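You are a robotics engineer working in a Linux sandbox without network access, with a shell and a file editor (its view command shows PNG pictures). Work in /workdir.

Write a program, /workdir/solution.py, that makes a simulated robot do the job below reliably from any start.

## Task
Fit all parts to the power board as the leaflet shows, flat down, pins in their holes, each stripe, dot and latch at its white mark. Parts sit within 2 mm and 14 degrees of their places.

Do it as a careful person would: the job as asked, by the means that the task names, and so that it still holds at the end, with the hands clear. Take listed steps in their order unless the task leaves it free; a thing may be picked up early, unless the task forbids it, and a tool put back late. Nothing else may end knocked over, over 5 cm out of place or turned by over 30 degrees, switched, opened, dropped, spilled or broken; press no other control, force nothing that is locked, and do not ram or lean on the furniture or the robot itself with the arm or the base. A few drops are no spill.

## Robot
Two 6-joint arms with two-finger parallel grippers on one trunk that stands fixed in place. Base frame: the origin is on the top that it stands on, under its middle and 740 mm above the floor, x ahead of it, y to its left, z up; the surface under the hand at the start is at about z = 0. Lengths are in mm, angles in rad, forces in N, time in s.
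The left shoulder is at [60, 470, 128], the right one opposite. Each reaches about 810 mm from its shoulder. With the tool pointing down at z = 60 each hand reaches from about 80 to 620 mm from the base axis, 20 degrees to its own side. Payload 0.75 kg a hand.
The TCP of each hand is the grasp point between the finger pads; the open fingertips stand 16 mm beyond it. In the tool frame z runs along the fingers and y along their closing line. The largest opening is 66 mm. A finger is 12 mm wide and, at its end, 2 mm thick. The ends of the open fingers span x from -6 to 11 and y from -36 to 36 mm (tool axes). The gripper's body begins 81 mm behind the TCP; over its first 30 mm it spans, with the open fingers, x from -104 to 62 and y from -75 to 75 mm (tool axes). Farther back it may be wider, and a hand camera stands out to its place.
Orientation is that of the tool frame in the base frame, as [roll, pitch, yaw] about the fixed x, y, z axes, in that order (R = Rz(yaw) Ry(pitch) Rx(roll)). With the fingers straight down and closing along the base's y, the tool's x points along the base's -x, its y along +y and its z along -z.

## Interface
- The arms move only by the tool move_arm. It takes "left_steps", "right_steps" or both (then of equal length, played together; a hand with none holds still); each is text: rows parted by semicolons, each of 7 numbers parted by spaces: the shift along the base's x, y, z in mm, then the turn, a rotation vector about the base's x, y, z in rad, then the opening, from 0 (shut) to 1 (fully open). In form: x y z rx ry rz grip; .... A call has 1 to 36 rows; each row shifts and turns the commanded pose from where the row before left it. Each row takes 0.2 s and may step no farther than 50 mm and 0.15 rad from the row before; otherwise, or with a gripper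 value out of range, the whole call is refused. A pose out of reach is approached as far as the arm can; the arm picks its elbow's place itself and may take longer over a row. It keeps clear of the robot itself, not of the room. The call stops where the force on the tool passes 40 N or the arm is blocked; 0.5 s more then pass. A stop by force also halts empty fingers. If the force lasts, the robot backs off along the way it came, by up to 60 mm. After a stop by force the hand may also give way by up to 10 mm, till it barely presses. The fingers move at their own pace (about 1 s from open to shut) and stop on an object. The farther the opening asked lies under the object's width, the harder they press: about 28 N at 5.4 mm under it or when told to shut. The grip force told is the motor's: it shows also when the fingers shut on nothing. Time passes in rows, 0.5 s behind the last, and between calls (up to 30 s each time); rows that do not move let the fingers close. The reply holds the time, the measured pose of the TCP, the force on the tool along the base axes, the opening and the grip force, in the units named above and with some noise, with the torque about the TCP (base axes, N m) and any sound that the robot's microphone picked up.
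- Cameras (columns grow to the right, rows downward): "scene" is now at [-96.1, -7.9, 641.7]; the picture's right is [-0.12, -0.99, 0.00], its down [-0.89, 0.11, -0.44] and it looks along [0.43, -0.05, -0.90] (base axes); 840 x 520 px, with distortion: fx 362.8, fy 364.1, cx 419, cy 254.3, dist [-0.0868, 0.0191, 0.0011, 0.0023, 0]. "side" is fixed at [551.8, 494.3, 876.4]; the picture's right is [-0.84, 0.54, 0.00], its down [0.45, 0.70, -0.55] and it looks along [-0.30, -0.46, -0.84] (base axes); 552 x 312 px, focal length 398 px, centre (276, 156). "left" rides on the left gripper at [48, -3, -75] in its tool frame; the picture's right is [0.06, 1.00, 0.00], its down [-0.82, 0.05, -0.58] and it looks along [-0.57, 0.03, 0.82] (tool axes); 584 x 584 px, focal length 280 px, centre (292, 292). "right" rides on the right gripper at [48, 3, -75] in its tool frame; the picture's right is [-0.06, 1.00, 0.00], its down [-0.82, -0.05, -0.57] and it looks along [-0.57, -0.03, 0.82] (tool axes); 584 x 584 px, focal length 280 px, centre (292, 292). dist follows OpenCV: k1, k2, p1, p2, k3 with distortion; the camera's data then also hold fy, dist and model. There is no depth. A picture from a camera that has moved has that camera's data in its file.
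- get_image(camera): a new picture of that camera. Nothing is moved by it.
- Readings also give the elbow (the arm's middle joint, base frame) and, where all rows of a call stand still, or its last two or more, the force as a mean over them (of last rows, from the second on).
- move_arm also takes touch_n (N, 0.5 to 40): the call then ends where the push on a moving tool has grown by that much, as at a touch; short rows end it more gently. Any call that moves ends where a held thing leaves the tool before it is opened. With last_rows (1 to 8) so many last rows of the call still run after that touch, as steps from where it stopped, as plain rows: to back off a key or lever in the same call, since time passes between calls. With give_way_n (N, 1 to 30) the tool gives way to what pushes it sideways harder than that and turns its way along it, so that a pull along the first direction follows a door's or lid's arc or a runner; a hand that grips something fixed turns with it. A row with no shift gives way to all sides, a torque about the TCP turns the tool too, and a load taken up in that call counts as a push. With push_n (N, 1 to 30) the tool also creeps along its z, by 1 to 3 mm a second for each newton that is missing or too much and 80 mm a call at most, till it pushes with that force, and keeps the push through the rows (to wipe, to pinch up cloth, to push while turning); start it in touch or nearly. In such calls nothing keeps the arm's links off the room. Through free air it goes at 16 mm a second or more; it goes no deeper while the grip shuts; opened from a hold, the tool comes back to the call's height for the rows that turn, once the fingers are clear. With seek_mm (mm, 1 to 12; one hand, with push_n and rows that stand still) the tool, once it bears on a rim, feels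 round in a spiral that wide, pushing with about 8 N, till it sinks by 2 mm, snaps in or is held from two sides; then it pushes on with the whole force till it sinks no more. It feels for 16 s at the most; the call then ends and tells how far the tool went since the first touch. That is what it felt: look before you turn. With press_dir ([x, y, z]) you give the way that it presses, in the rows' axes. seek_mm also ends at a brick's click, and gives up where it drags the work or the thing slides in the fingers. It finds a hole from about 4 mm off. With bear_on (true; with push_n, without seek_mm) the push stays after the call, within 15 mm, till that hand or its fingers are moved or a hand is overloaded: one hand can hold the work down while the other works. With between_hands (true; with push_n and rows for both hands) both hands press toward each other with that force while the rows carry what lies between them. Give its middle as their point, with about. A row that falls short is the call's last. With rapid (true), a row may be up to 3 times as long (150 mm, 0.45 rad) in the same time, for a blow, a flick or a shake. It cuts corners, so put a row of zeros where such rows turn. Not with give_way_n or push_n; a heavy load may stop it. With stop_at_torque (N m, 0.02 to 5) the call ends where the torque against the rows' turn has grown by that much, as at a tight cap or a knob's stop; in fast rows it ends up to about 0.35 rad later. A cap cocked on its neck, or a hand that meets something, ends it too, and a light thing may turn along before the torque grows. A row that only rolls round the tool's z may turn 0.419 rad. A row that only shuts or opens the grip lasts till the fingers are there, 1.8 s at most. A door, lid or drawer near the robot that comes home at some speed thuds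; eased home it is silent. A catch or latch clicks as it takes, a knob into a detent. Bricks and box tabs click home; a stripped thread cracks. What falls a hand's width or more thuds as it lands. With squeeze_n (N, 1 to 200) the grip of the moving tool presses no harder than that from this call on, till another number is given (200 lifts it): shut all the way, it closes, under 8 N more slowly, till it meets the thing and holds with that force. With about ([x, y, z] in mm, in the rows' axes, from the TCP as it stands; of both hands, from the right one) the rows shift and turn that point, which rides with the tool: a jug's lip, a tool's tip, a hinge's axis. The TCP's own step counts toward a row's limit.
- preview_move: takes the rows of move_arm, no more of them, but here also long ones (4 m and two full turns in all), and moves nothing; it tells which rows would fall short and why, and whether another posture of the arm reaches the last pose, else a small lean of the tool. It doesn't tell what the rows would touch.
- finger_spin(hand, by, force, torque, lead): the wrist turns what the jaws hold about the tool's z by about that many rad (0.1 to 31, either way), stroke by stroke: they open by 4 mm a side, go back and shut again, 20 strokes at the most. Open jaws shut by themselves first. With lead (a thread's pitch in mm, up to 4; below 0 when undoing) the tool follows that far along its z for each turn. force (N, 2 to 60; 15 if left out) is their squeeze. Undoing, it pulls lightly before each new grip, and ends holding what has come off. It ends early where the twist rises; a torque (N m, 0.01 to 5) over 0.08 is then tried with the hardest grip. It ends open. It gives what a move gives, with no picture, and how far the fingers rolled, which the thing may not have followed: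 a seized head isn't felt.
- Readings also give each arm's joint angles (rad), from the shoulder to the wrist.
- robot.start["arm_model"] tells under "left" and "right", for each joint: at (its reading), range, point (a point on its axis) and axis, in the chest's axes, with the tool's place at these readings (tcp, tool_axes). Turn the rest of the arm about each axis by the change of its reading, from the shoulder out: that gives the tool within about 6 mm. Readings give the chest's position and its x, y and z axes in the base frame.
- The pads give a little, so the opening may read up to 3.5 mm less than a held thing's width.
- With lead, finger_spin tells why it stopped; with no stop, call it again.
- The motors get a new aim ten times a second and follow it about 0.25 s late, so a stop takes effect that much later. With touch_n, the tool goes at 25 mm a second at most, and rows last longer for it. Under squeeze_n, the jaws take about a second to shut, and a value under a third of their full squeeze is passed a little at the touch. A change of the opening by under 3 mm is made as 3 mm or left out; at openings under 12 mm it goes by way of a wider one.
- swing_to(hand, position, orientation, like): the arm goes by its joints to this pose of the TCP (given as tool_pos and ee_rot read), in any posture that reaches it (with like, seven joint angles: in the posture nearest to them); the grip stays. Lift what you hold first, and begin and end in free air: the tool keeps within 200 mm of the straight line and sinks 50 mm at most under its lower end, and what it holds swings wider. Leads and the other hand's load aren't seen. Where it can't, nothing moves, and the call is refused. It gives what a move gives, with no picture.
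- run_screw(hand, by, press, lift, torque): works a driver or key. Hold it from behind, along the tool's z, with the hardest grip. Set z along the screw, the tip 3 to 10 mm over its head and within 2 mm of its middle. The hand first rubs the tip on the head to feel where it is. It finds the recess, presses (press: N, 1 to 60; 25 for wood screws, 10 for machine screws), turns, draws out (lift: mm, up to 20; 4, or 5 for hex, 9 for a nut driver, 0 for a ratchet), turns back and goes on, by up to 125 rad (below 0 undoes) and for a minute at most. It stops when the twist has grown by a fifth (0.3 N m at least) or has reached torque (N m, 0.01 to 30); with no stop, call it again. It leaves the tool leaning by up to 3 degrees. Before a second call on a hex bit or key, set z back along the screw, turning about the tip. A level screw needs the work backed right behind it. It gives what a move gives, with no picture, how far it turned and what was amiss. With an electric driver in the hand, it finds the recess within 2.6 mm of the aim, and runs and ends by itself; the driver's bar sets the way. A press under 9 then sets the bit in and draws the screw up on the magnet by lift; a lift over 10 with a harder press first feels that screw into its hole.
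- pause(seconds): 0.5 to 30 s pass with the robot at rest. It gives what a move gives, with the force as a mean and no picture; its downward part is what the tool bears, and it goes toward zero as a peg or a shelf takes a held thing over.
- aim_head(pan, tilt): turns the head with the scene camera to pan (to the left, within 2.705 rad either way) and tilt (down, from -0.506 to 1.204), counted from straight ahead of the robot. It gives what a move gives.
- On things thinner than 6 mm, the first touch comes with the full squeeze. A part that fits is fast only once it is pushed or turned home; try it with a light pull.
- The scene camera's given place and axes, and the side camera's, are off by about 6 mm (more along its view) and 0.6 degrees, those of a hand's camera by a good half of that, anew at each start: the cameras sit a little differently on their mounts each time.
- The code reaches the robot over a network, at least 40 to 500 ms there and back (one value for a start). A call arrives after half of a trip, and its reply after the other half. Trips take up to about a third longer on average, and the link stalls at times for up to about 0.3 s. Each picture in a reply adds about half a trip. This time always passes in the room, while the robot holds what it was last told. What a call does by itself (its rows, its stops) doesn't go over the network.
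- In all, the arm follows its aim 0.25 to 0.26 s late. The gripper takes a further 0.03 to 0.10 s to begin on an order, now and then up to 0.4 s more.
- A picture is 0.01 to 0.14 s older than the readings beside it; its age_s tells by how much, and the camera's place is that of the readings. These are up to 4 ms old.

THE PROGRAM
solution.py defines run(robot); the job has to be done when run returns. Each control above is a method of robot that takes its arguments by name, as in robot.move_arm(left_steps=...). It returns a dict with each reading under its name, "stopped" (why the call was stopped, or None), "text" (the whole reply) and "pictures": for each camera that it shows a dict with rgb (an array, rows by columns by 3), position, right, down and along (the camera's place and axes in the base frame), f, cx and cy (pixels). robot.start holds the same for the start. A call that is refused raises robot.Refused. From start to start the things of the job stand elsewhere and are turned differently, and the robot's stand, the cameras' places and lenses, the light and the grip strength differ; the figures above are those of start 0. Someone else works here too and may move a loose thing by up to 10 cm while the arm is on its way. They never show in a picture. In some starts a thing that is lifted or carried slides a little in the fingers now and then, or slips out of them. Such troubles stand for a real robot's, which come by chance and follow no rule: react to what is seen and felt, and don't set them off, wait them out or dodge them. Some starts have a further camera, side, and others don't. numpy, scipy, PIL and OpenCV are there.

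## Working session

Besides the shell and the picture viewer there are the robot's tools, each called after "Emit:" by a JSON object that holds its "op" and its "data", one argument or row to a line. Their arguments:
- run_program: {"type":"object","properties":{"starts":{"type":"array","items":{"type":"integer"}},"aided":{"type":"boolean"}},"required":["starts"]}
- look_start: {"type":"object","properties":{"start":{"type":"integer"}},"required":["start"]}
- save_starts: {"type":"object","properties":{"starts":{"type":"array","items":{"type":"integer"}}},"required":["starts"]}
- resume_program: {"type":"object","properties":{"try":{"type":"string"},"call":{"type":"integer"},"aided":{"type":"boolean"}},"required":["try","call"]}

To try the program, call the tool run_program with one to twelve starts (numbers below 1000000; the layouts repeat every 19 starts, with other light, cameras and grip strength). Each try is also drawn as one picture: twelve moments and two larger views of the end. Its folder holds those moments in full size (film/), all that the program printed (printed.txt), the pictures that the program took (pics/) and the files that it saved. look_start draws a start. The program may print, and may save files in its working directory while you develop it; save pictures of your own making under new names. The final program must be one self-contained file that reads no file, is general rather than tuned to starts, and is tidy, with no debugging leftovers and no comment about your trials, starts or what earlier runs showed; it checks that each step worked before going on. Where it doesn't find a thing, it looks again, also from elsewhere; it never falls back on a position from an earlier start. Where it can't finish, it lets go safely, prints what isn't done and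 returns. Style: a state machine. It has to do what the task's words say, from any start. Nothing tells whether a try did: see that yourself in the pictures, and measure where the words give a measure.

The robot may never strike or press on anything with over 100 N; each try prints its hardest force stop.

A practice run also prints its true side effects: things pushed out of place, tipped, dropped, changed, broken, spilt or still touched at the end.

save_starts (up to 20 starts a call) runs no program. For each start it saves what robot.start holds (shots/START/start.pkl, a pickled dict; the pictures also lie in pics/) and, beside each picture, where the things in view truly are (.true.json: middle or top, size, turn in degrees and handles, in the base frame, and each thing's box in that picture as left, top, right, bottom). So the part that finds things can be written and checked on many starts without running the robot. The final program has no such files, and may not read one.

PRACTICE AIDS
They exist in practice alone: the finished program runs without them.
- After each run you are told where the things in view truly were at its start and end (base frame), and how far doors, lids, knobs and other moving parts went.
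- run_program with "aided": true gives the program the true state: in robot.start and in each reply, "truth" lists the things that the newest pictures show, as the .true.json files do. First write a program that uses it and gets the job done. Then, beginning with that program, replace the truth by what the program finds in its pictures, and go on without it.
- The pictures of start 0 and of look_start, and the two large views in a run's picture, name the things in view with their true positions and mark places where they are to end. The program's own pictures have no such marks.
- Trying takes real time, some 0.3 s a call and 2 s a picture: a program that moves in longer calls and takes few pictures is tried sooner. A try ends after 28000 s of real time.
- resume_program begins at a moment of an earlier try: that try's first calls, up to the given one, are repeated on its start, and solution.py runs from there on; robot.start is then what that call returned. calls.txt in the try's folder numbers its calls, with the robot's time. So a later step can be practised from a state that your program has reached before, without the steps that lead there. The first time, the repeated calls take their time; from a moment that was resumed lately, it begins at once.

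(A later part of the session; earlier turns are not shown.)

```bash
cd /workdir; cat src/40_vision.py src/45_room.py
```

```text
# ---------------------------------------------------------------- finding a part's pose

FINGER_X, FINGER_TIP = 2.5, 16.0
EDGE_WORTH = 5.0  # of a millimetre of edge, against a square millimetre of colour


def finger(sign, opening, length=72.0):
    """The wedge of a finger in the tool frame."""
    rings = []
    for back in (0.0, length):
        half, inner, outer = 5.5 + 0.33 * back, opening / 2 + 0.07 * back, opening / 2 + 2 + 0.28 * back
        rings.append(np.array([(x, sign * y, FINGER_TIP - back) for x, y in
                               corners_of(FINGER_X - half, inner, FINGER_X + half, outer)]))
    return Solid(*rings, ['black'] * 4, ('black', 'black'))


def finger_mask(view, margin):
    """The pixels that the view's own hand may cover."""
    mask = np.zeros(view.rgb.shape[:2], np.uint8)
    if view.tool is not None:
        for sign in (-1, 1):
            wedge = finger(sign, view.opening)
            root = wedge.high * [0.9, 1, 1] + [0, 0, -10]
            for corners in ((wedge.low, wedge.high), (wedge.high, root)):
                pixels = view.project(carry(view.tool, np.vstack(corners))).clip(-3000, 3000)
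                cv2.fillConvexPoly(mask, cv2.convexHull(pixels.round().astype(np.int32)), 1)
        mask[int(0.93 * len(mask)):] = 1
    return cv2.dilate(mask, np.ones((2 * margin + 1,) * 2, np.uint8)) > 0


def head_on(facing):
    """A face's weight; at a flat angle it mirrors its surroundings and tells little."""
    return facing * (2 * facing).clip(0, 1)


class Patch:
    """The piece of a view round a part, and the odds of each of the part's colours in it."""

    def __init__(self, view, shape, centre, slack, floor=-10.0, held=False):
        self.view, self.shape, self.eye, self.floor = view, shape, view.pose[:3, 3], floor
        self.scale = view.f / ((centre - self.eye) @ view.pose[:3, 2])
        middle, inner = view.project(centre), (shape.radius + slack) * self.scale
        half = int(inner + 12 * self.scale)
        self.corner = np.round(middle).astype(int) - half
        pixels = (self.corner + np.mgrid[:2 * half + 1, :2 * half + 1][::-1].transpose(1, 2, 0)).astype(np.float32)
        rgb = cv2.remap(view.rgb, pixels, None, cv2.INTER_NEAREST, borderMode=cv2.BORDER_REPLICATE) * view.gain
        covered = cv2.remap(finger_mask(view, 3).astype(np.uint8), pixels, None, cv2.INTER_NEAREST) > 0
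        self.valid = (view.holds(pixels) & (~covered | held)).astype(np.float32)
        self.fingers = Blocker([finger(s, view.opening + 0.5) for s in (-1, 1)]) if held else None
        self.image = cv2.GaussianBlur(np.sqrt(rgb + 10).astype(np.float32), (0, 0), 0.6)
        rgb = cv2.GaussianBlur(rgb.astype(np.float32), (0, 0), 0.5)
        around = rgb[(np.linalg.norm(pixels - middle, axis=2) > inner) & (self.valid > 0)]
        other = (0.5 * tone_shares(around) + 0.3 * tone_shares(around[:, None] * [[0.8], [0.62], [0.45]])
                 + 0.2 * backdrop() + 4e-6)
        bins = tone_bins(rgb)
        self.odds = np.array([np.log((likelihood(colour)[bins] + 2e-6) / other[bins]).clip(-3, 3)
                              for colour in shape.colours], np.float32)
        self.any = self.odds.max(0) * self.valid
        self.odds = (0.7 * self.odds + 0.3 * self.any) * self.valid

    def pixels(self, points):
        return self.view.project(points) - self.corner

    def read(self, image, pixels):
        return cv2.remap(image, np.atleast_3d(pixels).astype(np.float32), None, cv2.INTER_LINEAR)

    def clear(self, points):
        """Which points are in the picture and not behind the fingers that hold the part."""
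        clear = self.read(self.valid, self.pixels(points)[None])[0] > 0.99
        if self.fingers:
            local, eye = carry(inv(self.view.tool), points), carry(inv(self.view.tool), self.eye)
            clear &= np.isinf(self.fingers.entries(local + 0.01 * (eye - local), eye - local))
        return clear

    def strokes(self):
        """How near each pixel is to an edge, for eight directions of the edge."""
        dx, dy = (cv2.Sobel(self.image, -1, k, 1 - k, ksize=1) for k in (1, 0))
        angles = np.arange(8) * np.pi / 8
        maps = np.array([np.linalg.norm(math.cos(a) * dy - math.sin(a) * dx, axis=2) for a in angles])
        maps = (maps - 0.7 * np.roll(maps, 4, 0)).clip(0, 1)
        kernel = np.ones((3, 3), np.uint8)
        return np.array([cv2.GaussianBlur(cv2.dilate(m, kernel), (0, 0), 0.5 * self.scale) - 0.3
                         for m in maps]) * self.valid

    def rough_scores(self, turns, middles):
        """How well the part's colours and edges fit, for many poses at once."""
        shape, camera = self.shape, self.view.pose
        toward = np.einsum('nji,nj->ni', turns, self.eye - middles)
        toward /= np.linalg.norm(toward, axis=1, keepdims=True)
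        free, edges, along, share = (s[np.argmax(toward @ shape.DIRECTIONS.T, axis=1)] for s in shape.sketches)
        R = (camera[:3, :3].T @ turns).astype(np.float32)
        origin = ((middles - turns @ shape.middle - self.eye) @ camera[:3, :3])[:, :, None].astype(np.float32)

        def cells(local):
            return (np.clip(local[:, k] / local[:, 2] * self.view.f + float(self.view.centre[k] - self.corner[k] + 0.5),
                            0, len(self.valid) - 1).astype(np.int32) for k in (0, 1))

        x, y = cells(R @ shape.dots[shape.few].T.astype(np.float32) + origin)
        shown = free * head_on(toward @ shape.normals[shape.few].T) * (shape.areas.sum() / len(shape.few))
        colours = (self.odds[shape.paint[shape.few], y, x] * shown).sum(1)
        local, along = R @ edges + origin, R @ along
        x, y = cells(local)
        along = along[:, :2] * local[:, 2:] - local[:, :2] * along[:, 2:]
        way = (np.arctan2(along[:, 1], along[:, 0]) * (8 / np.pi) + 16.5).astype(np.int32) % 8
        return colours + EDGE_WORTH * share * self.strokes[way, y, x].sum(1)

    def features(self, T, reach):
        """The edges and pins that show at the pose T, and how strong such a line is across each."""
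        points, along, weight, is_pin = self.shape.lines(carry(inv(T), self.eye))
        points = carry(T, points)
        pixels = self.pixels(points)
        along = self.pixels(points + along @ T[:3, :3].T) - pixels
        length = np.linalg.norm(along, axis=1) + 1e-6
        across = along[:, ::-1] * [1, -1] / length[:, None]
        weight = weight * np.maximum(length / self.scale, 0.5 * is_pin) * self.clear(points)
        weight[is_pin & (points[:, 2] < self.floor + 0.5)] = 0
        beside = max(2, round(2.4 * self.scale))
        steps = 0.5 * np.arange(-reach - beside, reach + beside + 1)
        profile = self.read(self.image, pixels[:, None] + steps[:, None] * across[:, None])
        count = 2 * reach + 1

        def shifted(by):
            return profile[:, beside + by:beside + by + count]

        edge = np.linalg.norm(shifted(2) - shifted(-2), axis=2)
        ridge = np.sqrt(((shifted(0) - shifted(beside)) * (shifted(0) - shifted(-beside))).sum(2).clip(0))
        return points, across, weight, is_pin, np.where(is_pin[:, None], ridge, edge)

    def score(self, T):
        """How well colours, edges and pins fit at the pose T, and the area (mm2) that shows."""
        shape = self.shape
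        dots = carry(T, shape.dots)
        shown = head_on(shape.seen(shape.dots, shape.normals, carry(inv(T), self.eye)))
        shown *= shape.areas * self.clear(dots)
        pixels = self.pixels(dots)[None]
        odds = np.array([self.read(odds, pixels)[0] for odds in self.odds])[shape.paint, np.arange(len(dots))]
        _, _, weight, is_pin, strength = self.features(T, 1)
        lines = np.minimum(strength.max(1) / np.where(is_pin, 1.2, 1.0), 1) - 0.4
        return shown @ odds + EDGE_WORTH * weight @ (lines * np.where(is_pin, 1.5, 1)), shown.sum()


def snap(patches, T, doubt=(5, 5, 5, 0.5, 0.5, 0.5), axes=np.eye(3), reaches=(2.0, 1.2, 0.8, 0.6)):
    """Pulls the pose T onto the edges and pins in the patches; the doubt is along and about these axes."""
    shape, x = patches[0].shape, np.zeros(6)
    start, back = T @ pose(p=shape.middle), pose(p=-shape.middle)
    spread = np.kron(np.eye(2), T[:3, :3].T @ axes) * doubt
    stiff = inv(spread @ spread.T + np.diag([0, 0, 0, 0, 0, 0.02 * shape.round]))
    for reach in reaches:
        A, b, w = [], [], []
        for patch in patches:
            steps = max(3, round(2 * reach * patch.scale))
            points, across, weight, _, strength = patch.features(T, steps)
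            offsets = np.arange(-steps, steps + 1)
            peaks = (strength[:, 1:-1] >= strength[:, :-2]) & (strength[:, 1:-1] > strength[:, 2:])
            merit = peaks * np.sqrt(strength[:, 1:-1]) * np.exp(-0.7 * (offsets[1:-1] / steps) ** 2)
            best, rows = merit.argmax(1) + 1, np.arange(len(points))
            before, top, after = (strength[rows, best + k] for k in (-1, 0, 1))
            found = offsets[best] + 0.5 * (before - after) / np.minimum(before - 2 * top + after, -1e-6)
            here, pixels = start @ small(x), patch.pixels(points)
            shifts = [np.broadcast_to(axis, points.shape) for axis in here[:3, :3].T]
            shifts += [np.cross(axis, points - here[:3, 3]) for axis in here[:3, :3].T]
            A.append(np.array([((patch.pixels(points + 1e-3 * s) - pixels) * across).sum(1) for s in shifts]).T
                     * 1e3 / patch.scale)
            b.append(0.5 * found.clip(-steps, steps) / patch.scale)
            w.append(weight * peaks.any(1) * np.minimum(top, 1.5) ** 2)
        A, b, w = np.vstack(A), np.concatenate(b), np.concatenate(w)
        step = np.zeros(6)
        for width in (1.0, 0.6, 0.35, 0.25):
            trust = w / (1 + ((A @ step - b) / (width * reach)) ** 2) ** 2
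            step = np.linalg.solve(A.T * trust @ A + stiff, A.T * trust @ b - stiff @ x)
        x += step
        T = start @ small(x) @ back
    return T


@dataclass
class Fit:
    pose: np.ndarray
    score: float
    quality: float  # the score for each mm2 that shows
    lead: float = 0.0  # over the best pose that is turned otherwise


def judge(patches, T):
    score, area = np.sum([patch.score(T) for patch in patches], axis=0)
    return Fit(T, score, score / max(area, 30))


def follow(views, shape, T, doubt, axes=np.eye(3), floor=-10.0, held=False):
    """The fit of a part that is still close to the pose T."""
    patches = [Patch(view, shape, carry(T, shape.middle), 4, floor, held) for view in views]
    return judge(patches, snap(patches, T, doubt, axes))


def spun_to_pins(view, shape, T):
    """The pose T of a held part, turned about the part's axis to where its pins show, if they do."""
    patch, angles = Patch(view, shape, carry(T, shape.middle), 4, held=True), np.arange(-6, 6) * np.pi / 12
    scores = [patch.score(T @ pose(rz(angle)))[0] + 6 * math.cos(2 * angle) for angle in angles]
    note('  spin', np.array(scores) - max(scores)) #D
    return T @ pose(rz(angles[np.argmax(scores)]))


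def climb(patches, turns, middles, rounds, rng, tries=16):
    """Lets each of these poses wander to where the colours fit better."""
    rows = np.arange(len(turns))
    for shift, angle in rounds:
        spins = rng.normal(0, angle, (len(rows), tries, 3))
        shifts = rng.normal(0, shift, (len(rows), tries, 3))
        spins[:, :tries // 4 + 1], shifts[:, -tries // 4:], shifts[:, 0] = 0, 0, 0
        new_turns = Rotation.from_rotvec(spins.reshape(-1, 3)).as_matrix() @ np.repeat(turns, tries, 0)
        new_middles = (middles[:, None] + shifts).reshape(-1, 3)
        scores = sum(p.rough_scores(new_turns, new_middles) for p in patches)
        best = rows * tries + scores.reshape(-1, tries).argmax(1)
        turns, middles, scores = new_turns[best], new_middles[best], scores[best]
    order = np.argsort(-scores)
    return turns[order], middles[order]


def turned_by(shape, A, B, spin=True):
    """The angle between two poses of a part, leaving out what makes no difference to it."""
    if shape.round and not spin:
        return math.acos(np.clip(A[:3, 2] @ B[:3, 2], -1, 1))
    return min(norm(turn_vector(A[:3, :3].T @ B[:3, :3] @ rz(a))) for a in (0, np.pi)[:1 + shape.two_way])


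def middle_in(patches, centre, slack):
    """The point near centre round which the part's colours gather in all patches."""
    steps = np.arange(-slack, slack + 0.1, 1.5)
    points = centre + np.transpose(grid(steps, steps, np.arange(-6, 6.1, 1.5)))
    votes = sum(p.read(cv2.GaussianBlur(p.any.clip(-1), (0, 0), 0.35 * p.shape.radius * p.scale),
                       p.pixels(points).reshape(len(steps), -1, 2)) for p in patches)
    return points[votes.argmax()]


def distinct(shape, turns, middles, keep):
    """The first of these poses that differ, as many as keep."""
    poses = []
    for R, middle in zip(turns, middles):
        T = pose(R, middle - R @ shape.middle)
        if len(poses) < keep and all(turned_by(shape, T, other) > 0.35 or
                                     norm(middle - carry(other, shape.middle)) > 3.5 for other in poses):
            poses.append(T)
    return np.array(poses)


@functools.cache
def trial_turns(count):
    """Turns at random, and many with a face about level, as things come to rest."""
    rng = np.random.default_rng(0)
    level = Rotation.from_euler('z', rng.uniform(0, 7, (count, 1))) * Rotation.create_group('O')[np.arange(count) % 24]
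    return np.r_[level.as_matrix(), Rotation.random(count, rng).as_matrix()]


def locate(views, shape, centre, slack, floor, rng, guesses=(), held=False):
    """The pose of a part that lies within slack of centre, turned in any way."""
    centre = middle_in([Patch(view, shape, centre, slack, held=held) for view in views], centre, slack)
    patches = [Patch(view, shape, centre, 4, floor, held) for view in views]
    size = max(1.0, shape.radius / 15)

    def split(poses):
        return poses[:, :3, :3], poses[:, :3, :3] @ shape.middle + poses[:, :3, 3]

    turns = trial_turns(int(800 * size ** 3))
    middles = centre + rng.normal(0, 4 * size - 3.3, (len(turns), 3))
    order = np.argsort(-sum(p.rough_scores(turns, middles) for p in patches))[:int(70 * size ** 2)]
    found = climb(patches, turns[order], middles[order], [(1.5 * size, 0.15), (1.5, 0.12), (1, 0.1)], rng)
    starts, fits = distinct(shape, *found, 14), []
    guessed = [judge(patches, snap(patches, T)) for T in guesses]
    for _ in range(4):
        found = climb(patches, *split(starts), [(1.2 * size, 0.12), (size, 0.08), (0.7, 0.06), (0.4, 0.04)], rng)
        news = [judge(patches, snap(patches, T)) for T in distinct(shape, *found, 4)]
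        better = not fits or max(fit.score for fit in news) > 1.01 * fits[0].score
        fits, guessed = sorted(fits + news + guessed, key=lambda fit: -fit.score), []
        if not better:
            break
        starts = np.array([fits[0].pose @ alike for alike in shape.look_alikes] * 2)
    fits += [judge(patches, fits[0].pose @ alike) for alike in shape.look_alikes]
    best = judge(patches, snap(patches, max(fits, key=lambda fit: fit.score).pose))
    rivals = [fit.score for fit in fits if turned_by(shape, fit.pose, best.pose, spin=False) > 0.6]
    best.lead = (best.score - max(rivals, default=0)) / len(views)
    return best


# ---------------------------------------------------------------- what is in the way

MAT_Z, FOAM_Z = 8.0, 14.0
MAT_HALF, FOAM_HALF, FOAM_X, FOAM_Y = (150.0, 320.0), (119.0, 81.0), -5.0, 235.0
LEAFLET = pose(ry(math.radians(30)), (168.5, 0, 0))  # on the station, with its x into the sheet
AMPLE = 15.0  # a clearance that is as good as any


@dataclass
class Block:
    """A box or, if round, a drum about its z axis."""
    pose: np.ndarray
    half: np.ndarray
    round: bool = False

    def __post_init__(self):
        self.half = np.array(self.half, float)
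        self.span = abs(self.pose[:3, :3]) @ self.half

    def distance(self, points):
        """How far the points are outside; negative inside."""
        local = abs((points - self.pose[:3, 3]) @ self.pose[:3, :3])
        if self.round:
            local[..., 0], local[..., 1] = np.hypot(local[..., 0], local[..., 1]), 0
        local -= self.half
        return lengths(local.clip(0)) + local.max(-1).clip(None, 0)


def slab(frame, half, top, at=(0, 0), is_round=False):
    """A block that reaches from far under the table up to top."""
    return Block(pose(rz(yaw_of(frame)), (*carry(frame, (*at, 0))[:2], top - 1000)), (*half, 1000), is_round)


def clearance(blocks, points, radii=0.0):
    """The least gap between the blocks and each set of balls, up to AMPLE."""
    flat = points.reshape(-1, 3)
    radii = np.broadcast_to(radii, points.shape[:-1]).ravel()
    low, high = (np.ascontiguousarray(flat.T + sign * (radii + AMPLE)) for sign in (-1, 1))
    gaps = np.full(len(flat), AMPLE)
    for block in blocks:
        near = np.flatnonzero(low[2] < block.pose[2, 3] + block.span[2])
        for axis in (0, 1):
            middle, span = block.pose[axis, 3], block.span[axis]
            near = near[(low[axis, near] < middle + span) & (high[axis, near] > middle - span)]
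        if len(near):
            gaps[near] = np.minimum(gaps[near], block.distance(flat[near]) - radii[near])
    return gaps.reshape(points.shape[:-1]).min(-1)


@functools.cache
def hand_balls():
    """Balls that cover the shut hand and its margin: places, radii and how each moves as it opens."""
    balls = []
    for sign, back in itertools.product((-1, 1), (0, 3, 7, 11, 16, 22, 29, 37, 46, 56, 66, 76, 87)):
        half = min(5.5 + 0.33 * back, 25)
        balls += [(FINGER_X + x, sign * y, FINGER_TIP - back, 0.05 * back, sign / 2)
                  for x in np.linspace(-half, half, 3 if back < 10 else 4) for y in (0.07 * back, 2 + 0.28 * back)]
    rail = [*zip(*grid((-25, -8, 10, 27), np.linspace(-76, 76, 11), [-71])),
            *zip(*grid((-25, 27), np.linspace(-76, 76, 7), [-105]))]
    camera = zip(*grid((38, 60), (-10, 10), (-70, -95)))
    housing = [(x, y, z) for x, z in ((-45, -100), (-62, -97), (-75, -91), (-87, -86), (-97, -102), (-106, -117),
                                      (-85, -130)) for y in (-23, -8, 8, 23)]
    balls += [(*point, 4, 0) for point in (*rail, *camera, *housing)]
    balls += [(0, 0, z, 42, 0) for z in (-130, -165, -200, -235)]
    balls = np.array(balls, float)
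    return balls[:, :3], balls[:, 3], balls[:, 4:] * EY


@dataclass(eq=False)
class Part:
    shape: Shape
    pose: np.ndarray
    quality: float = 0.0  # of the fit that gave its pose
    named: bool = False  # whether a close look has borne out its kind
    read: bool = False  # whether its way round was read from above
    spun: bool = True  # whether its turn about its own axis is known
    place: Place = None  # once it is fitted

    @property
    def middle(self):
        return carry(self.pose, self.shape.middle)

    @property
    def block(self):
        if self.quality < 2 and not self.named:
            return Block(pose(p=self.middle), (self.shape.radius, self.shape.radius, self.shape.radius), True)
        low, high = self.shape.hull.min(0), self.shape.hull.max(0)
        return Block(self.pose @ pose(p=(low + high) / 2), (high - low) / 2, self.shape.round)


class Room:
    """The work station, the board and the parts, as far as they are known."""

    def __init__(self, station, board):
        self.station, self.board, self.parts, self.slits = station, board, [], []
        self.bench = station  # where the station's mat lay at first, among the things that are fixed
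        self.failures = []  # the tool's poses at which a step went wrong

    def shift_board(self, board):
        self.board = board
        for part in self.parts:
            if part.place:
                part.pose = board @ part.place.pose

    def shift_station(self, station):
        """The mat takes along what lies on it."""
        slide = station @ inv(self.station)
        for part in self.parts:
            if self.floor_at(part.middle) > 0:
                part.pose = slide @ part.pose
        self.station, self.board = station, slide @ self.board

    def hidden(self, part, ups):
        """How much the other parts hide this one from each of these directions, from 0 to about 1."""
        others = [other.block for other in self.parts if other is not part]
        return (1 - clearance(others, part.middle + ups[:, None] * np.arange(10, 65, 6)[:, None]) / 8).clip(0) ** 2

    def floors(self):
        """The table, the mat, the two foams and the board in its holder."""
        return [slab(pose(), (2000, 2000), 0), slab(self.station, MAT_HALF, MAT_Z),
                *(slab(self.station, FOAM_HALF, FOAM_Z, (FOAM_X, y)) for y in (-FOAM_Y, FOAM_Y)),
                slab(self.board, BOARD_HALF + 14, BOARD_Z)]

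    def floor_at(self, points):
        below = np.asarray(points) * [1, 1, 0] - 20 * EZ
        return np.max([(floor.pose[2, 3] + floor.half[2]) * (floor.distance(below) < 0)
                       for floor in self.floors()], axis=0)

    def fixtures(self):
        """The leaflets, the wall, the rag, the board's clamps, the camera's pole and the arms' feet."""
        return [Block(self.bench @ LEAFLET @ pose(p=(200, 0, 0)), (200, 2000, 2000)),
                slab(self.bench, (2000, 200), 900, (0, -765)),
                slab(self.bench, (150, 120), 45, (0, 510)),
                *(slab(self.board, (7, 7), BOARD_Z + 5, at) for at in corners_of(*-BOARD_HALF, *BOARD_HALF)),
                Block(pose(), (42, 42, 2000), True), slab(pose(), (56, 56), 25, is_round=True),
                *(slab(pose(p=shoulder(side)), (110, 110), 170, is_round=True) for side in SIDES.values())]

    def blocks(self, *without):
        return self.floors() + self.fixtures() + [part.block for part in self.parts if part not in without]
```

```bash
cd /workdir; cat src/55_survey.py src/60_plan.py
```

```text
# ---------------------------------------------------------------- finding the station and the parts

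def balance(views, board):
    """The gains that give the board its usual brown in one camera's views."""
    points = carry(board, np.transpose(grid(np.arange(-110, 111, 7), np.arange(-65, 66, 7), [0])))
    colours = []
    for view in views:
        pixels = view.project(points)
        x, y = pixels[view.holds(pixels)].round().astype(int).T
        colours.append(view.rgb[y, x][~finger_mask(view, 3)[y, x]])
    return BOARD_BROWN / np.median(np.vstack(colours), axis=0)


def mosaic(views, plane, half, step, measure):
    """A measure of the colours on a plane, averaged over the views by how well they show it."""
    total, weights = 0.0, 1e-3
    for view in views:
        flat, valid = view.flatten(view.rgb, plane, half, step)
        hidden, _ = view.flatten(finger_mask(view, 6).astype(np.uint8), plane, half, step)
        ray = view.pose[:3, 3] - plane[:3, 3]
        weight = (valid & (hidden == 0)) * (250 * ray[2] / (ray @ ray)) ** 4
        total, weights = total + weight * measure(flat), weights + weight
    return (total / weights).astype(np.float32)


def find_station(views, step, angles):
    """The pose at which the two foams cover most of the pink in the views, and the share that is pink."""
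    plane, half, pink = pose(p=(330, 0, FOAM_Z)), np.array([300, 460]), 0.0
    is_pink = likelihood('foam') > sum(likelihood(colour) for colour in ('table', 'mat', 'paper', 'board', 'cloth'))
    for view in views:
        votes = np.where(is_pink[tone_bins(view.rgb * view.gain)], 1, -1) * ~finger_mask(view, 3)
        flat, valid = view.flatten(votes.astype(np.float32), plane, half, step)
        pink = pink + flat * valid
    pink, best = pink.clip(-1, 1), (-np.inf, None)
    middle, size, apart = half / step, 2 * np.round(np.array(FOAM_HALF) / step).astype(int) + 1, round(FOAM_Y / step)
    for angle in angles:
        turned = cv2.warpAffine(pink, cv2.getRotationMatrix2D(middle, math.degrees(angle), 1), pink.shape[::-1])
        cover = cv2.blur(turned, size, borderType=cv2.BORDER_CONSTANT)
        _, score, _, at = cv2.minMaxLoc(cover[2 * apart:] + cover[:-2 * apart])
        if score > best[0]:
            shift = (np.add(at, (0, apart)) - middle) * step - (FOAM_X, 0)
            best = score, plane @ pose(rz(angle)) @ pose(p=(*shift, -FOAM_Z))
    return best[1], best[0] / 4 + 0.5


# The slits that the left and the right foam have for pins, each by its middle and its extent.
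SLITS = {
    1: [(-85, 54, 0, 8), (0, 54, 22.5, 0), (85, 56.5, 26, 0), (85, 49.5, 11, 0), (-85, 0, 22.5, 0), (-5, 0, 0, 13),
        (5, 0, 0, 13), (85, 0, 0, 10), (-83, -49, 10, 0), (-7, -54, 0, 10), (7, -54, 0, 10), (73, -54, 0, 20),
        (97, -54, 0, 15)],
    -1: [(-85, 54, 0, 6), (0, 54, 0, 5), (87.5, 54, 0, 26), (80.5, 54, 0, 11), (-85, 0, 5, 0), (0, 0, 5, 0),
         (-85, -54, 0, 12), (0, -54, 0, 5), (85, -54, 0, 18)],
}


def find_slits(views, station, side):
    """The slits of one foam, laid over the dark lines in the views, as blocks with their x along them."""
    plane, step = station @ pose(p=(FOAM_X, side * FOAM_Y, FOAM_Z)), 0.5
    dark = mosaic(views, plane, FOAM_HALF, step, lambda flat: (1 - flat / (cv2.medianBlur(flat, 21) + 1.0))[..., 0].clip(0))
    dark = cv2.GaussianBlur(dark, (0, 0), 1.5)
    points = np.array([(x + t * dx, y + t * dy, 0) for x, y, dx, dy in SLITS[side] for t in np.linspace(-0.5, 0.5, 7)])
    best = pose()
    for reach in (8, 1.5, 0.4):
        x, y, angle = grid(*[np.linspace(-reach, reach, 17)] * 3)
        trials = best @ pose(rz(angle / 300), np.c_[x, y, 0 * x])
        pixels = ((carry(trials, points)[..., :2] + FOAM_HALF) / step).astype(np.float32)
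        best = trials[cv2.remap(dark, pixels, None, cv2.INTER_CUBIC).sum(1).argmax()]
    note('slits', best[:2, 3], '%.2f' % np.degrees(yaw_of(best)), '%.2f' % cv2.remap(dark, pixels, None, cv2.INTER_CUBIC).mean(1).max()) #D
    return [Block(plane @ best @ pose(rz(math.atan2(dy, dx)), (x, y, 0)), ((dx + dy) / 2 + 1.2, 1.2, 4))
            for x, y, dx, dy in SLITS[side]]


@functools.cache
def likelihood_of(shape):
    """How often a kind of part shows each tone."""
    shares = np.bincount(shape.paint, shape.areas) / shape.areas.sum()
    return sum(share * likelihood(colour) for share, colour in zip(shares, shape.colours))


# The kinds in the order in which they are sought, the large and the striking first; the last four look alike.
KINDS = ['large transformer', 'relay', 'backlight connector', 'small transformer', 'bulk capacitor', 'line choke',
         'heat sink', 'film capacitor', 'output connector', 'mains connector', 'drum choke', 'small capacitor']


def identify(views, shape, centre, slack, floor, rng, guesses=(), rivals=True):
    """The part that lies near centre: of this kind, unless one that looks alike fits better."""
    best = locate(views, shape, centre, slack, floor, rng, guesses)
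    if rivals and shape.kind in KINDS[-4:] and best.quality > 1:
        for rival in [shapes()[kind] for kind in KINDS[-4:] if kind != shape.kind]:
            fit = locate(views, rival, carry(best.pose, shape.middle), 3, floor, rng)
            if fit.score > best.score:
                shape, best = rival, fit
    return Part(shape, best.pose, best.quality)


def views_of(views, point, radius, count=4):
    """The views that show this point best, each from another side."""
    ranked, rim = [], point + radius * np.r_[np.eye(3), -np.eye(3)]
    for view in views:
        pixels, ray = view.project(rim), view.pose[:3, 3] - point
        if view.holds(pixels).all() and ray[2] > 0.45 * norm(ray):
            x, y = pixels.astype(int).T
            if finger_mask(view, 3)[y, x].sum() < 2:
                ranked.append((norm(ray), view))
    chosen = []
    while ranked and len(chosen) < count:
        sides = np.array([unit(view.pose[:3, 3] - point) for view in chosen] + [-EZ])
        costs = [distance * (1 + (sides @ unit(view.pose[:3, 3] - point)).max().clip(0) ** 8)
                 for distance, view in ranked]
        chosen.append(ranked.pop(int(np.argmin(costs)))[1])
    return chosen


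class Chart:
    """The tones that some views show just above the floors of the work area."""
    STEP, HEIGHT = 2.0, 6.0

    def __init__(self, room, views):
        self.views = views
        x, y = np.meshgrid(np.arange(-20, 580, self.STEP), np.arange(-540, 500, self.STEP))
        self.points = np.stack([x, y, 0 * x], -1)
        self.points[..., 2] = room.floor_at(self.points) + self.HEIGHT
        self.free = np.min([block.distance(self.points) for block in room.fixtures()], axis=0) > 1
        self.layers = []
        for view in views:
            pixels = view.project(self.points).astype(np.float32)
            open_ = cv2.remap((~finger_mask(view, 4)).astype(np.uint8), pixels, None, cv2.INTER_NEAREST)
            rays = view.pose[:3, 3] - self.points
            weight = open_ * self.free * ((rays[..., 2] / lengths(rays) - 0.45).clip(0) * 300 / lengths(rays))
            rgb = cv2.remap(cv2.GaussianBlur(view.rgb, (0, 0), 0.6), pixels, None, cv2.INTER_LINEAR) * view.gain
            seen = rgb[weight > 0]
            other = 0.6 * tone_shares(seen) + 0.2 * tone_shares(seen[::3, None] * [[0.8], [0.62]]) + 0.2 * backdrop()
            self.layers.append((tone_bins(seen), other + 4e-6, weight > 0, weight[weight > 0].astype(np.float32)))

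    def spots(self, shape, known):
        """The places outside the known blocks that look most like this kind of part, the best first."""
        votes, weights = np.zeros(self.free.shape, np.float32), np.full(self.free.shape, 0.1, np.float32)
        for bins, other, where, weight in self.layers:
            votes[where] += weight * (np.log((likelihood_of(shape)[bins] + 2e-6) / other[bins]).clip(-2, 4) + 2)
            weights[where] += weight
        votes *= clearance(known, self.points[..., None, :]) > 3
        votes = cv2.GaussianBlur(votes / weights, (0, 0), 0.3 * shape.radius / self.STEP)
        reach = round((shape.radius + 10) / self.STEP)
        ring = cv2.circle(np.zeros((2 * reach + 1,) * 2, np.uint8), (reach, reach), reach, 1)
        votes -= 0.3 * cv2.dilate(votes, ring)
        peaks = (votes == cv2.dilate(votes, np.ones((11, 11), np.uint8))) & (votes > 0.3)
        return self.points[peaks][np.argsort(-votes[peaks])]

    def find(self, shape, count, known, rng):
        """As many as count parts of this kind outside the known blocks, and others that were met on the way."""
        found = []
        for rank, spot in enumerate(self.spots(shape, known)[:count + 7]):
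            views, floor = views_of(self.views, spot, shape.radius), spot[2] - self.HEIGHT
            least = 3.1 if rank < count + 2 else 2.2
            if views and sum(part.shape is shape and part.quality > least for part in found) < count:
                part = identify(views, shape, np.r_[spot[:2], floor + np.median(shape.size) / 2], 8, floor, rng)
                if (part.quality > (1.1 if part.shape is shape else 2) and part.middle[2] > floor - 8
                        and clearance(known, part.middle[None]) > 2):
                    found.append(part)
        kept = []
        for part in sorted(found, key=lambda part: -part.quality):
            if all(norm(part.middle - other.middle) > shape.radius for other in kept):
                kept.append(part)
        return [part for part in kept if part.shape is shape][:count] + [p for p in kept if p.shape is not shape]


# ---------------------------------------------------------------- planning grips and rests

HOVER = 40.0  # how far from its goal the hand begins to go down
PICK_ROOM, BOARD_ROOM = 11.0, 7.0  # how much wider than a part the fingers open


def shortfall(value, wanted, scale, least):
    """A cost that grows as a value falls under what is wanted, and is endless under the least."""
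    return np.where(value < least, np.inf, ((wanted - value).clip(0) / scale) ** 2)


def crowding(gaps):
    return shortfall(gaps, 4.5, 2.0, 1.2)


def way_out(tools):
    """The steepest direction in which the fingers can leave what lies between them."""
    return unit(EZ - tools[..., 2:3, 1] * tools[..., :3, 1])


def grips_on(shape, frames, leans, asides, depths, slants=np.eye(3)):
    """Poses of the tool in the part's frame, and costs for how little of the part their pads cover.

    The fingers close along the frames' y, lean about it, and end so far beside and beyond the part's middle."""
    leaning, tips = ry(leans) @ DOWN, np.c_[asides, 0 * asides, depths]
    faces = np.sqrt(shape.size ** 2 @ frames ** 2) / 2 - 3
    faces[shape.round & (abs(frames[:, 2, 1]) < 0.5), 0] = 0
    dots = np.transpose(grid((-1, 0, 1), [0], np.linspace(-1, 1, 15))) * faces[:, None] @ leaning - tips[:, None]
    inside, back = 5.5 - abs(dots[..., 0]), -dots[..., 2]
    costs = (shortfall(np.minimum(inside, back).max(1), 3.5, 1.5, 1.5) + shortfall((back * (inside > 0)).max(1), 6, 3, 2)
             + (depths / 10) ** 2 + (asides / 6) ** 2)
    R = frames @ leaning @ slants
    across = R[:, :, 1] @ (shape.hull - shape.middle).T
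    tips += np.outer((across.max(1) + across.min(1)) / 2, EY) - (FINGER_X, 0, FINGER_TIP)
    return pose(R, shape.middle + np.einsum('nij,nj->ni', R, tips)), costs


def square_grips(shape, spin):
    """The grips that take a part squarely by two opposite sides: poses, costs and room."""
    leans = np.radians([10, 20, 30, 38, 44, 50, 60, 75, 90, 105, 120, 130, 136, 142, 150, 165])
    spins, leans, depths = grid(spin + np.arange(0, 6.2, np.pi / (4 if shape.round else 2)),
                                [0, *leans, *-leans, np.pi], (-7, -5, -3, -1.5, 0, 1.5, 3.5))
    grips, costs = grips_on(shape, rz(spins), leans, 0 * depths, depths)
    return grips[costs < np.inf], costs[costs < np.inf], np.full(np.isfinite(costs).sum(), PICK_ROOM)


def makeshift_grips(part, rng, count=30000):
    """Grips at random for a part that lies awkwardly: aslant, off its middle, narrow or by its ends."""
    shape, by_ends = part.shape, rng.random(count) < 0.3
    spins = rng.uniform(0, 2 * np.pi, count) if shape.round else rng.integers(0, 4, count) * np.pi / 2
    frames, leans = rz(spins) @ rx(by_ends * rng.choice([-0.5, 0.5], count) * np.pi), rng.uniform(-np.pi, np.pi, count)
    some = (frames @ ry(leans))[:, :, 2] @ part.pose[2, :3] > 0.55
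    count = some.sum()
    slants = rng.normal(0, 0.2, (count, 3)) * (1, 0, 1) * rng.random((count, 1)) ** 0.5
    asides = rng.normal(0, shape.radius / 6, count)
    grips, costs = grips_on(shape, frames[some], leans[some], asides, rng.uniform(-0.6 * shape.radius, 4, count),
                            Rotation.from_rotvec(slants).as_matrix())
    rooms = rng.uniform(5, PICK_ROOM, count)
    costs += 1 + by_ends[some] + (lengths(slants) / 0.22) ** 2 + ((PICK_ROOM - rooms) / 4) ** 2
    return grips[costs < np.inf], costs[costs < np.inf], rooms[costs < np.inf]


def width_in(shape, grips):
    """The part's width between the fingers."""
    return np.ptp(grips[..., :3, 1] @ shape.hull.T, axis=-1)


@dataclass
class Step:
    """An arm takes the part with this grip and opening, and brings it to the pose end."""
    arm: Arm
    grip: np.ndarray
    opening: float
    end: np.ndarray
    final: bool
    cost: float


class Planner:
    """Finds the cheapest chain of grips and rests that brings a part to its place.

    The stops are poses of the part: where it is, its place, and rests. The cost of having an arm at a stop
    with a grip is guessed at first, and checked against the room once a chain would use it."""
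    REST, UNCHECKED = 3.0, 0.25

    def __init__(self, room, arms, part, place, holder=None, rng=None):
        """With a holder, the part is in that arm's hand; with rng, makeshift grips are tried as well."""
        self.room, self.arms, self.part, self.shape, self.holder = room, arms, part, part.shape, holder
        self.blocks, self.goals = room.blocks(part), range(1, 2 + self.shape.two_way)
        level = holder.tool[:3, :2].T @ part.pose[:3, :3] if holder else [np.cross(EZ, part.pose[2, :3])]
        x, y, _ = min(level, key=lambda axis: abs(axis[2]))
        self.spin = math.atan2(y, x) if self.shape.round else 0.0
        square = square_grips(self.shape, self.spin)
        if holder:
            once = [inv(part.pose) @ holder.tool], [0], [PICK_ROOM]
        else:
            once = self.best_of(*makeshift_grips(part, rng)) if rng else [column[:0] for column in square]
        self.begin(*(np.concatenate(columns) for columns in zip(square, once)))
        self.again = np.r_[square[1], np.full(len(once[1]), np.inf)].astype(np.float32)
        self.add(room.board @ place.pose @ pose(rz((np.array(self.goals) - 1) * np.pi)), BOARD_Z,
                 shortfall(-self.grips[:, 2, 2], 1, 1, 0.84) ** 0.5 * 30)

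    def begin(self, grips, costs, rooms):
        self.grips, self.first, self.rooms, self.widths = grips, costs, rooms, width_in(self.shape, grips)
        self.stops, self.checked = self.part.pose[None], set()
        self.costs = self.guess(self.stops, np.where(rooms + self.widths < FULL_OPENING, 0, np.inf)[None])

    def best_of(self, grips, costs, rooms):
        self.begin(grips, costs, rooms)
        for a in range(len(self.arms)):
            self.check(0, a)
        best = np.unique(np.argsort(self.costs[0] + costs)[:, :60])
        return grips[best], costs[best], rooms[best]

    def hand(self, some, room):
        points, radii, spread = hand_balls()
        return points + spread * (self.widths[some] + room)[:, None, None], radii

    def guess(self, stops, bare):
        """The costs at these stops, given those that don't depend on the arm."""
        bare = bare + shortfall(-stops[:, 2, :3] @ self.grips[:, :3, 2].T, 1, 0.4, 0.55) + self.UNCHECKED
        stop, grip = np.nonzero(bare < np.inf)
        costs = np.full((len(stops), len(self.arms), len(self.grips)), np.inf, np.float32)
        for first in range(0, len(stop), 10000):
            s, g = stop[first:first + 10000], grip[first:first + 10000]
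            for a, arm in enumerate(self.arms):
                costs[s, a, g] = bare[s, g] + arm.strain(arm.joints_for(stops[s] @ self.grips[g]))
        return costs

    def add(self, stops, floors, extra=0.0):
        points, radii = self.hand(slice(None), BOARD_ROOM)
        points = carry(self.grips, points)
        ups, which = np.unique((stops[:, 2] - np.outer(floors, [0, 0, 0, 1])).round(3), axis=0, return_inverse=True)
        bare = np.array([crowding((points @ up[:3] + up[3] - radii).min(1)) for up in ups])[which]
        self.stops, self.costs = np.r_[self.stops, stops], np.r_[self.costs, self.guess(stops, bare + extra)]

    def check(self, stop, a):
        arm, feasible = self.arms[a], np.flatnonzero(self.costs[stop, a] < np.inf)
        floor = self.room.floor_at(carry(self.stops[stop], self.shape.middle)) if stop else -100
        for some in np.split(feasible, range(300, len(feasible), 300)) if len(feasible) else ():
            tools = self.stops[stop] @ self.grips[some]
            points, radii = self.hand(some, BOARD_ROOM if stop in self.goals else self.rooms[some])
            points, out = carry(tools, points), way_out(tools)
            gaps = np.min([clearance(self.blocks, points, radii), arm.limb_clearance(self.blocks, arm.joints_for(tools)),
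                           clearance(self.blocks, points + 15 * out[:, None], radii)], axis=0)
            extra = crowding(gaps) - crowding((points[..., 2] - radii).min(1) - floor).clip(0, 10) - self.UNCHECKED
            for failure in self.room.failures:
                extra += 3 * np.exp(-(((tools - failure) / (0.4, 0.4, 0.4, 10)) ** 2).sum((1, 2)))
            self.costs[stop, a, some] += extra + 0.3 * arm.strain(arm.joints_for(moved(tools, HOVER * out)))
        self.checked.add((stop, a))

    def free_round(self, points):
        """How much room the part would have at these points of the floor."""
        things = self.room.fixtures() + [part.block for part in self.room.parts if part is not self.part]
        return np.min([block.distance(points + 6 * EZ) for block in things], axis=0) - self.shape.radius

    def spots(self, xs, ys, count):
        """Places of the station that are level, clear of other things and apart from each other."""
        points = carry(self.room.station, np.transpose(grid(xs, ys, [0])))
        points[:, 2] = self.room.floor_at(points)
        ring = (self.shape.radius + 2) * rz(np.arange(8) * np.pi / 4)[:, :, 0]
        level = (self.room.floor_at(points[:, None] + ring) == points[:, 2:]).all(1) & (points[:, 2] < BOARD_Z)
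        for slit in self.room.slits:
            level &= slit.distance(points) > self.shape.radius
        free = self.free_round(points)
        merit = np.where(level & (free > 9), free.clip(0, 45) - 0.15 * lengths(points - self.room.board[:3, 3]), -np.inf)
        chosen = []
        while len(chosen) < count and merit.max() > -np.inf:
            chosen.append(points[merit.argmax()])
            merit[lengths(points - chosen[-1]) < 45] = -np.inf
        return chosen

    def add_rests(self, spots, downs, extra=0.0):
        """Adds the part's poses at these spots, with each of these directions of its own down."""
        stops, floors, middle = [], [], self.shape.middle
        for spot, down in itertools.product(spots, downs):
            R = rz(np.arange(12) * np.pi / 6) @ turn_onto(down, -EZ)
            stops += list(pose(R, spot + ((self.shape.hull - middle) @ down).max() * EZ - R @ middle))
            floors += [spot[2]] * len(R)
        if stops:
            self.add(np.array(stops), floors, extra)

    def add_slits(self):
        """Adds the poses in which the part stands on the foam with its pins in slits."""
        pins, stops, slack = np.insert(PINS[self.shape.kind], 2, 0, axis=1), [], []
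        for slit, angle in itertools.product(self.room.slits, (0, np.pi)):
            T = slit.pose @ pose(rz(angle)) @ pose(p=-pins[0] * EY)
            sunk = np.min([other.distance(carry(T, pins)) for other in self.room.slits], axis=0) < -0.6
            if sunk.all() and self.free_round(T[:3, 3]) > 0:
                stops.append(T)
                slack.append(slit.half[0] + pins[0, 0])
        pins_hidden = unit(carry(self.grips, self.arms[0].mount[:3, 3]) - self.shape.middle)[:, 2] > 0.45
        if stops:
            self.add(np.array(stops), np.full(len(stops), FOAM_Z),
                     shortfall(np.array(slack), 3.5, 3, 0)[:, None] + 6 * (pins_hidden & self.shape.blank))

    def chain(self):
        """The cost of the cheapest chain by what is known, and its stops, arms and grips."""
        rests, upright = self.costs[self.goals.stop:], self.stops[self.goals.stop:, 2, 2] > 0.9
        onward, from_rests = [self.costs[self.goals].min(0)], []
        for count in range(4 if len(rests) else 0):
            from_rests.append((rests + (onward[-1] + self.again)).min((1, 2)) + self.REST)
            from_rests[-1][upright & (not self.part.spun) if count else ~upright] = np.inf
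            onward.append((rests + from_rests[-1][:, None, None]).min(0))
        taking = self.costs[0] + self.first
        if self.holder:
            taking[:] = np.inf
            taking[self.arms.index(self.holder), -1] = 0
        totals = taking + onward
        totals[:2 if not self.part.spun else 0 if self.part.read else 1] = np.inf
        count, a, g = np.unravel_index(totals.argmin(), totals.shape)
        links = [(0, a, g)]
        for left in reversed(range(count)):
            stop = self.goals.stop + (rests[:, a, g] + from_rests[left]).argmin()
            links.append((stop, a, g))
            a, g = np.unravel_index((self.costs[stop] + onward[left] + self.again).argmin(), taking.shape)
            links.append((stop, a, g))
        return totals.min(), links + [(1 + self.costs[self.goals, a, g].argmin(), a, g)]

    def solve(self):
        while True:
            cost, links = self.chain()
            unchecked = {link[:2] for link in links[bool(self.holder):]} - self.checked
            if cost == np.inf or not unchecked:
                return cost, links
            for stop, a in unchecked:
                self.check(stop, a)

    def first_step(self):
        """The first step of the cheapest chain; its cost is endless if there is none."""
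        cost, links = self.solve()
        foam = [spot for side in (-1, 1) for spot in
                self.spots(FOAM_X + np.arange(-100, 101, 10), side * FOAM_Y + np.arange(-60, 61, 10), 6)]
        near = self.spots(np.arange(-200, -90, 10), np.arange(-150, 151, 10), 4)
        if cost > self.REST + 0.5:
            if self.shape.stands:
                self.add_rests(foam + near, [-EZ])
            else:
                self.add_slits()
            cost, links = self.solve()
        if cost > 2 * self.REST + 3:
            for down in (EX, -EX, EY, -EY, EZ):
                steady = any(down @ side > 0.5 for side in self.shape.sides)
                self.add_rests(near + foam[::3], [rz(self.spin) @ down], 0 if steady else 0.7)
            cost, links = self.solve()
        self.links = links #D
        stop, a, g = links[1]
        return Step(self.arms[a], self.grips[g], self.widths[g] + self.rooms[g], self.stops[stop], stop in self.goals, cost)


def plan(room, arms, part, place, rng):
    """The first step for a part that lies loose."""
    step = Planner(room, arms, part, place).first_step()
    if step.cost > 11:
        step = min(step, Planner(room, arms, part, place, rng=rng).first_step(), key=lambda step: step.cost)
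    return step
```

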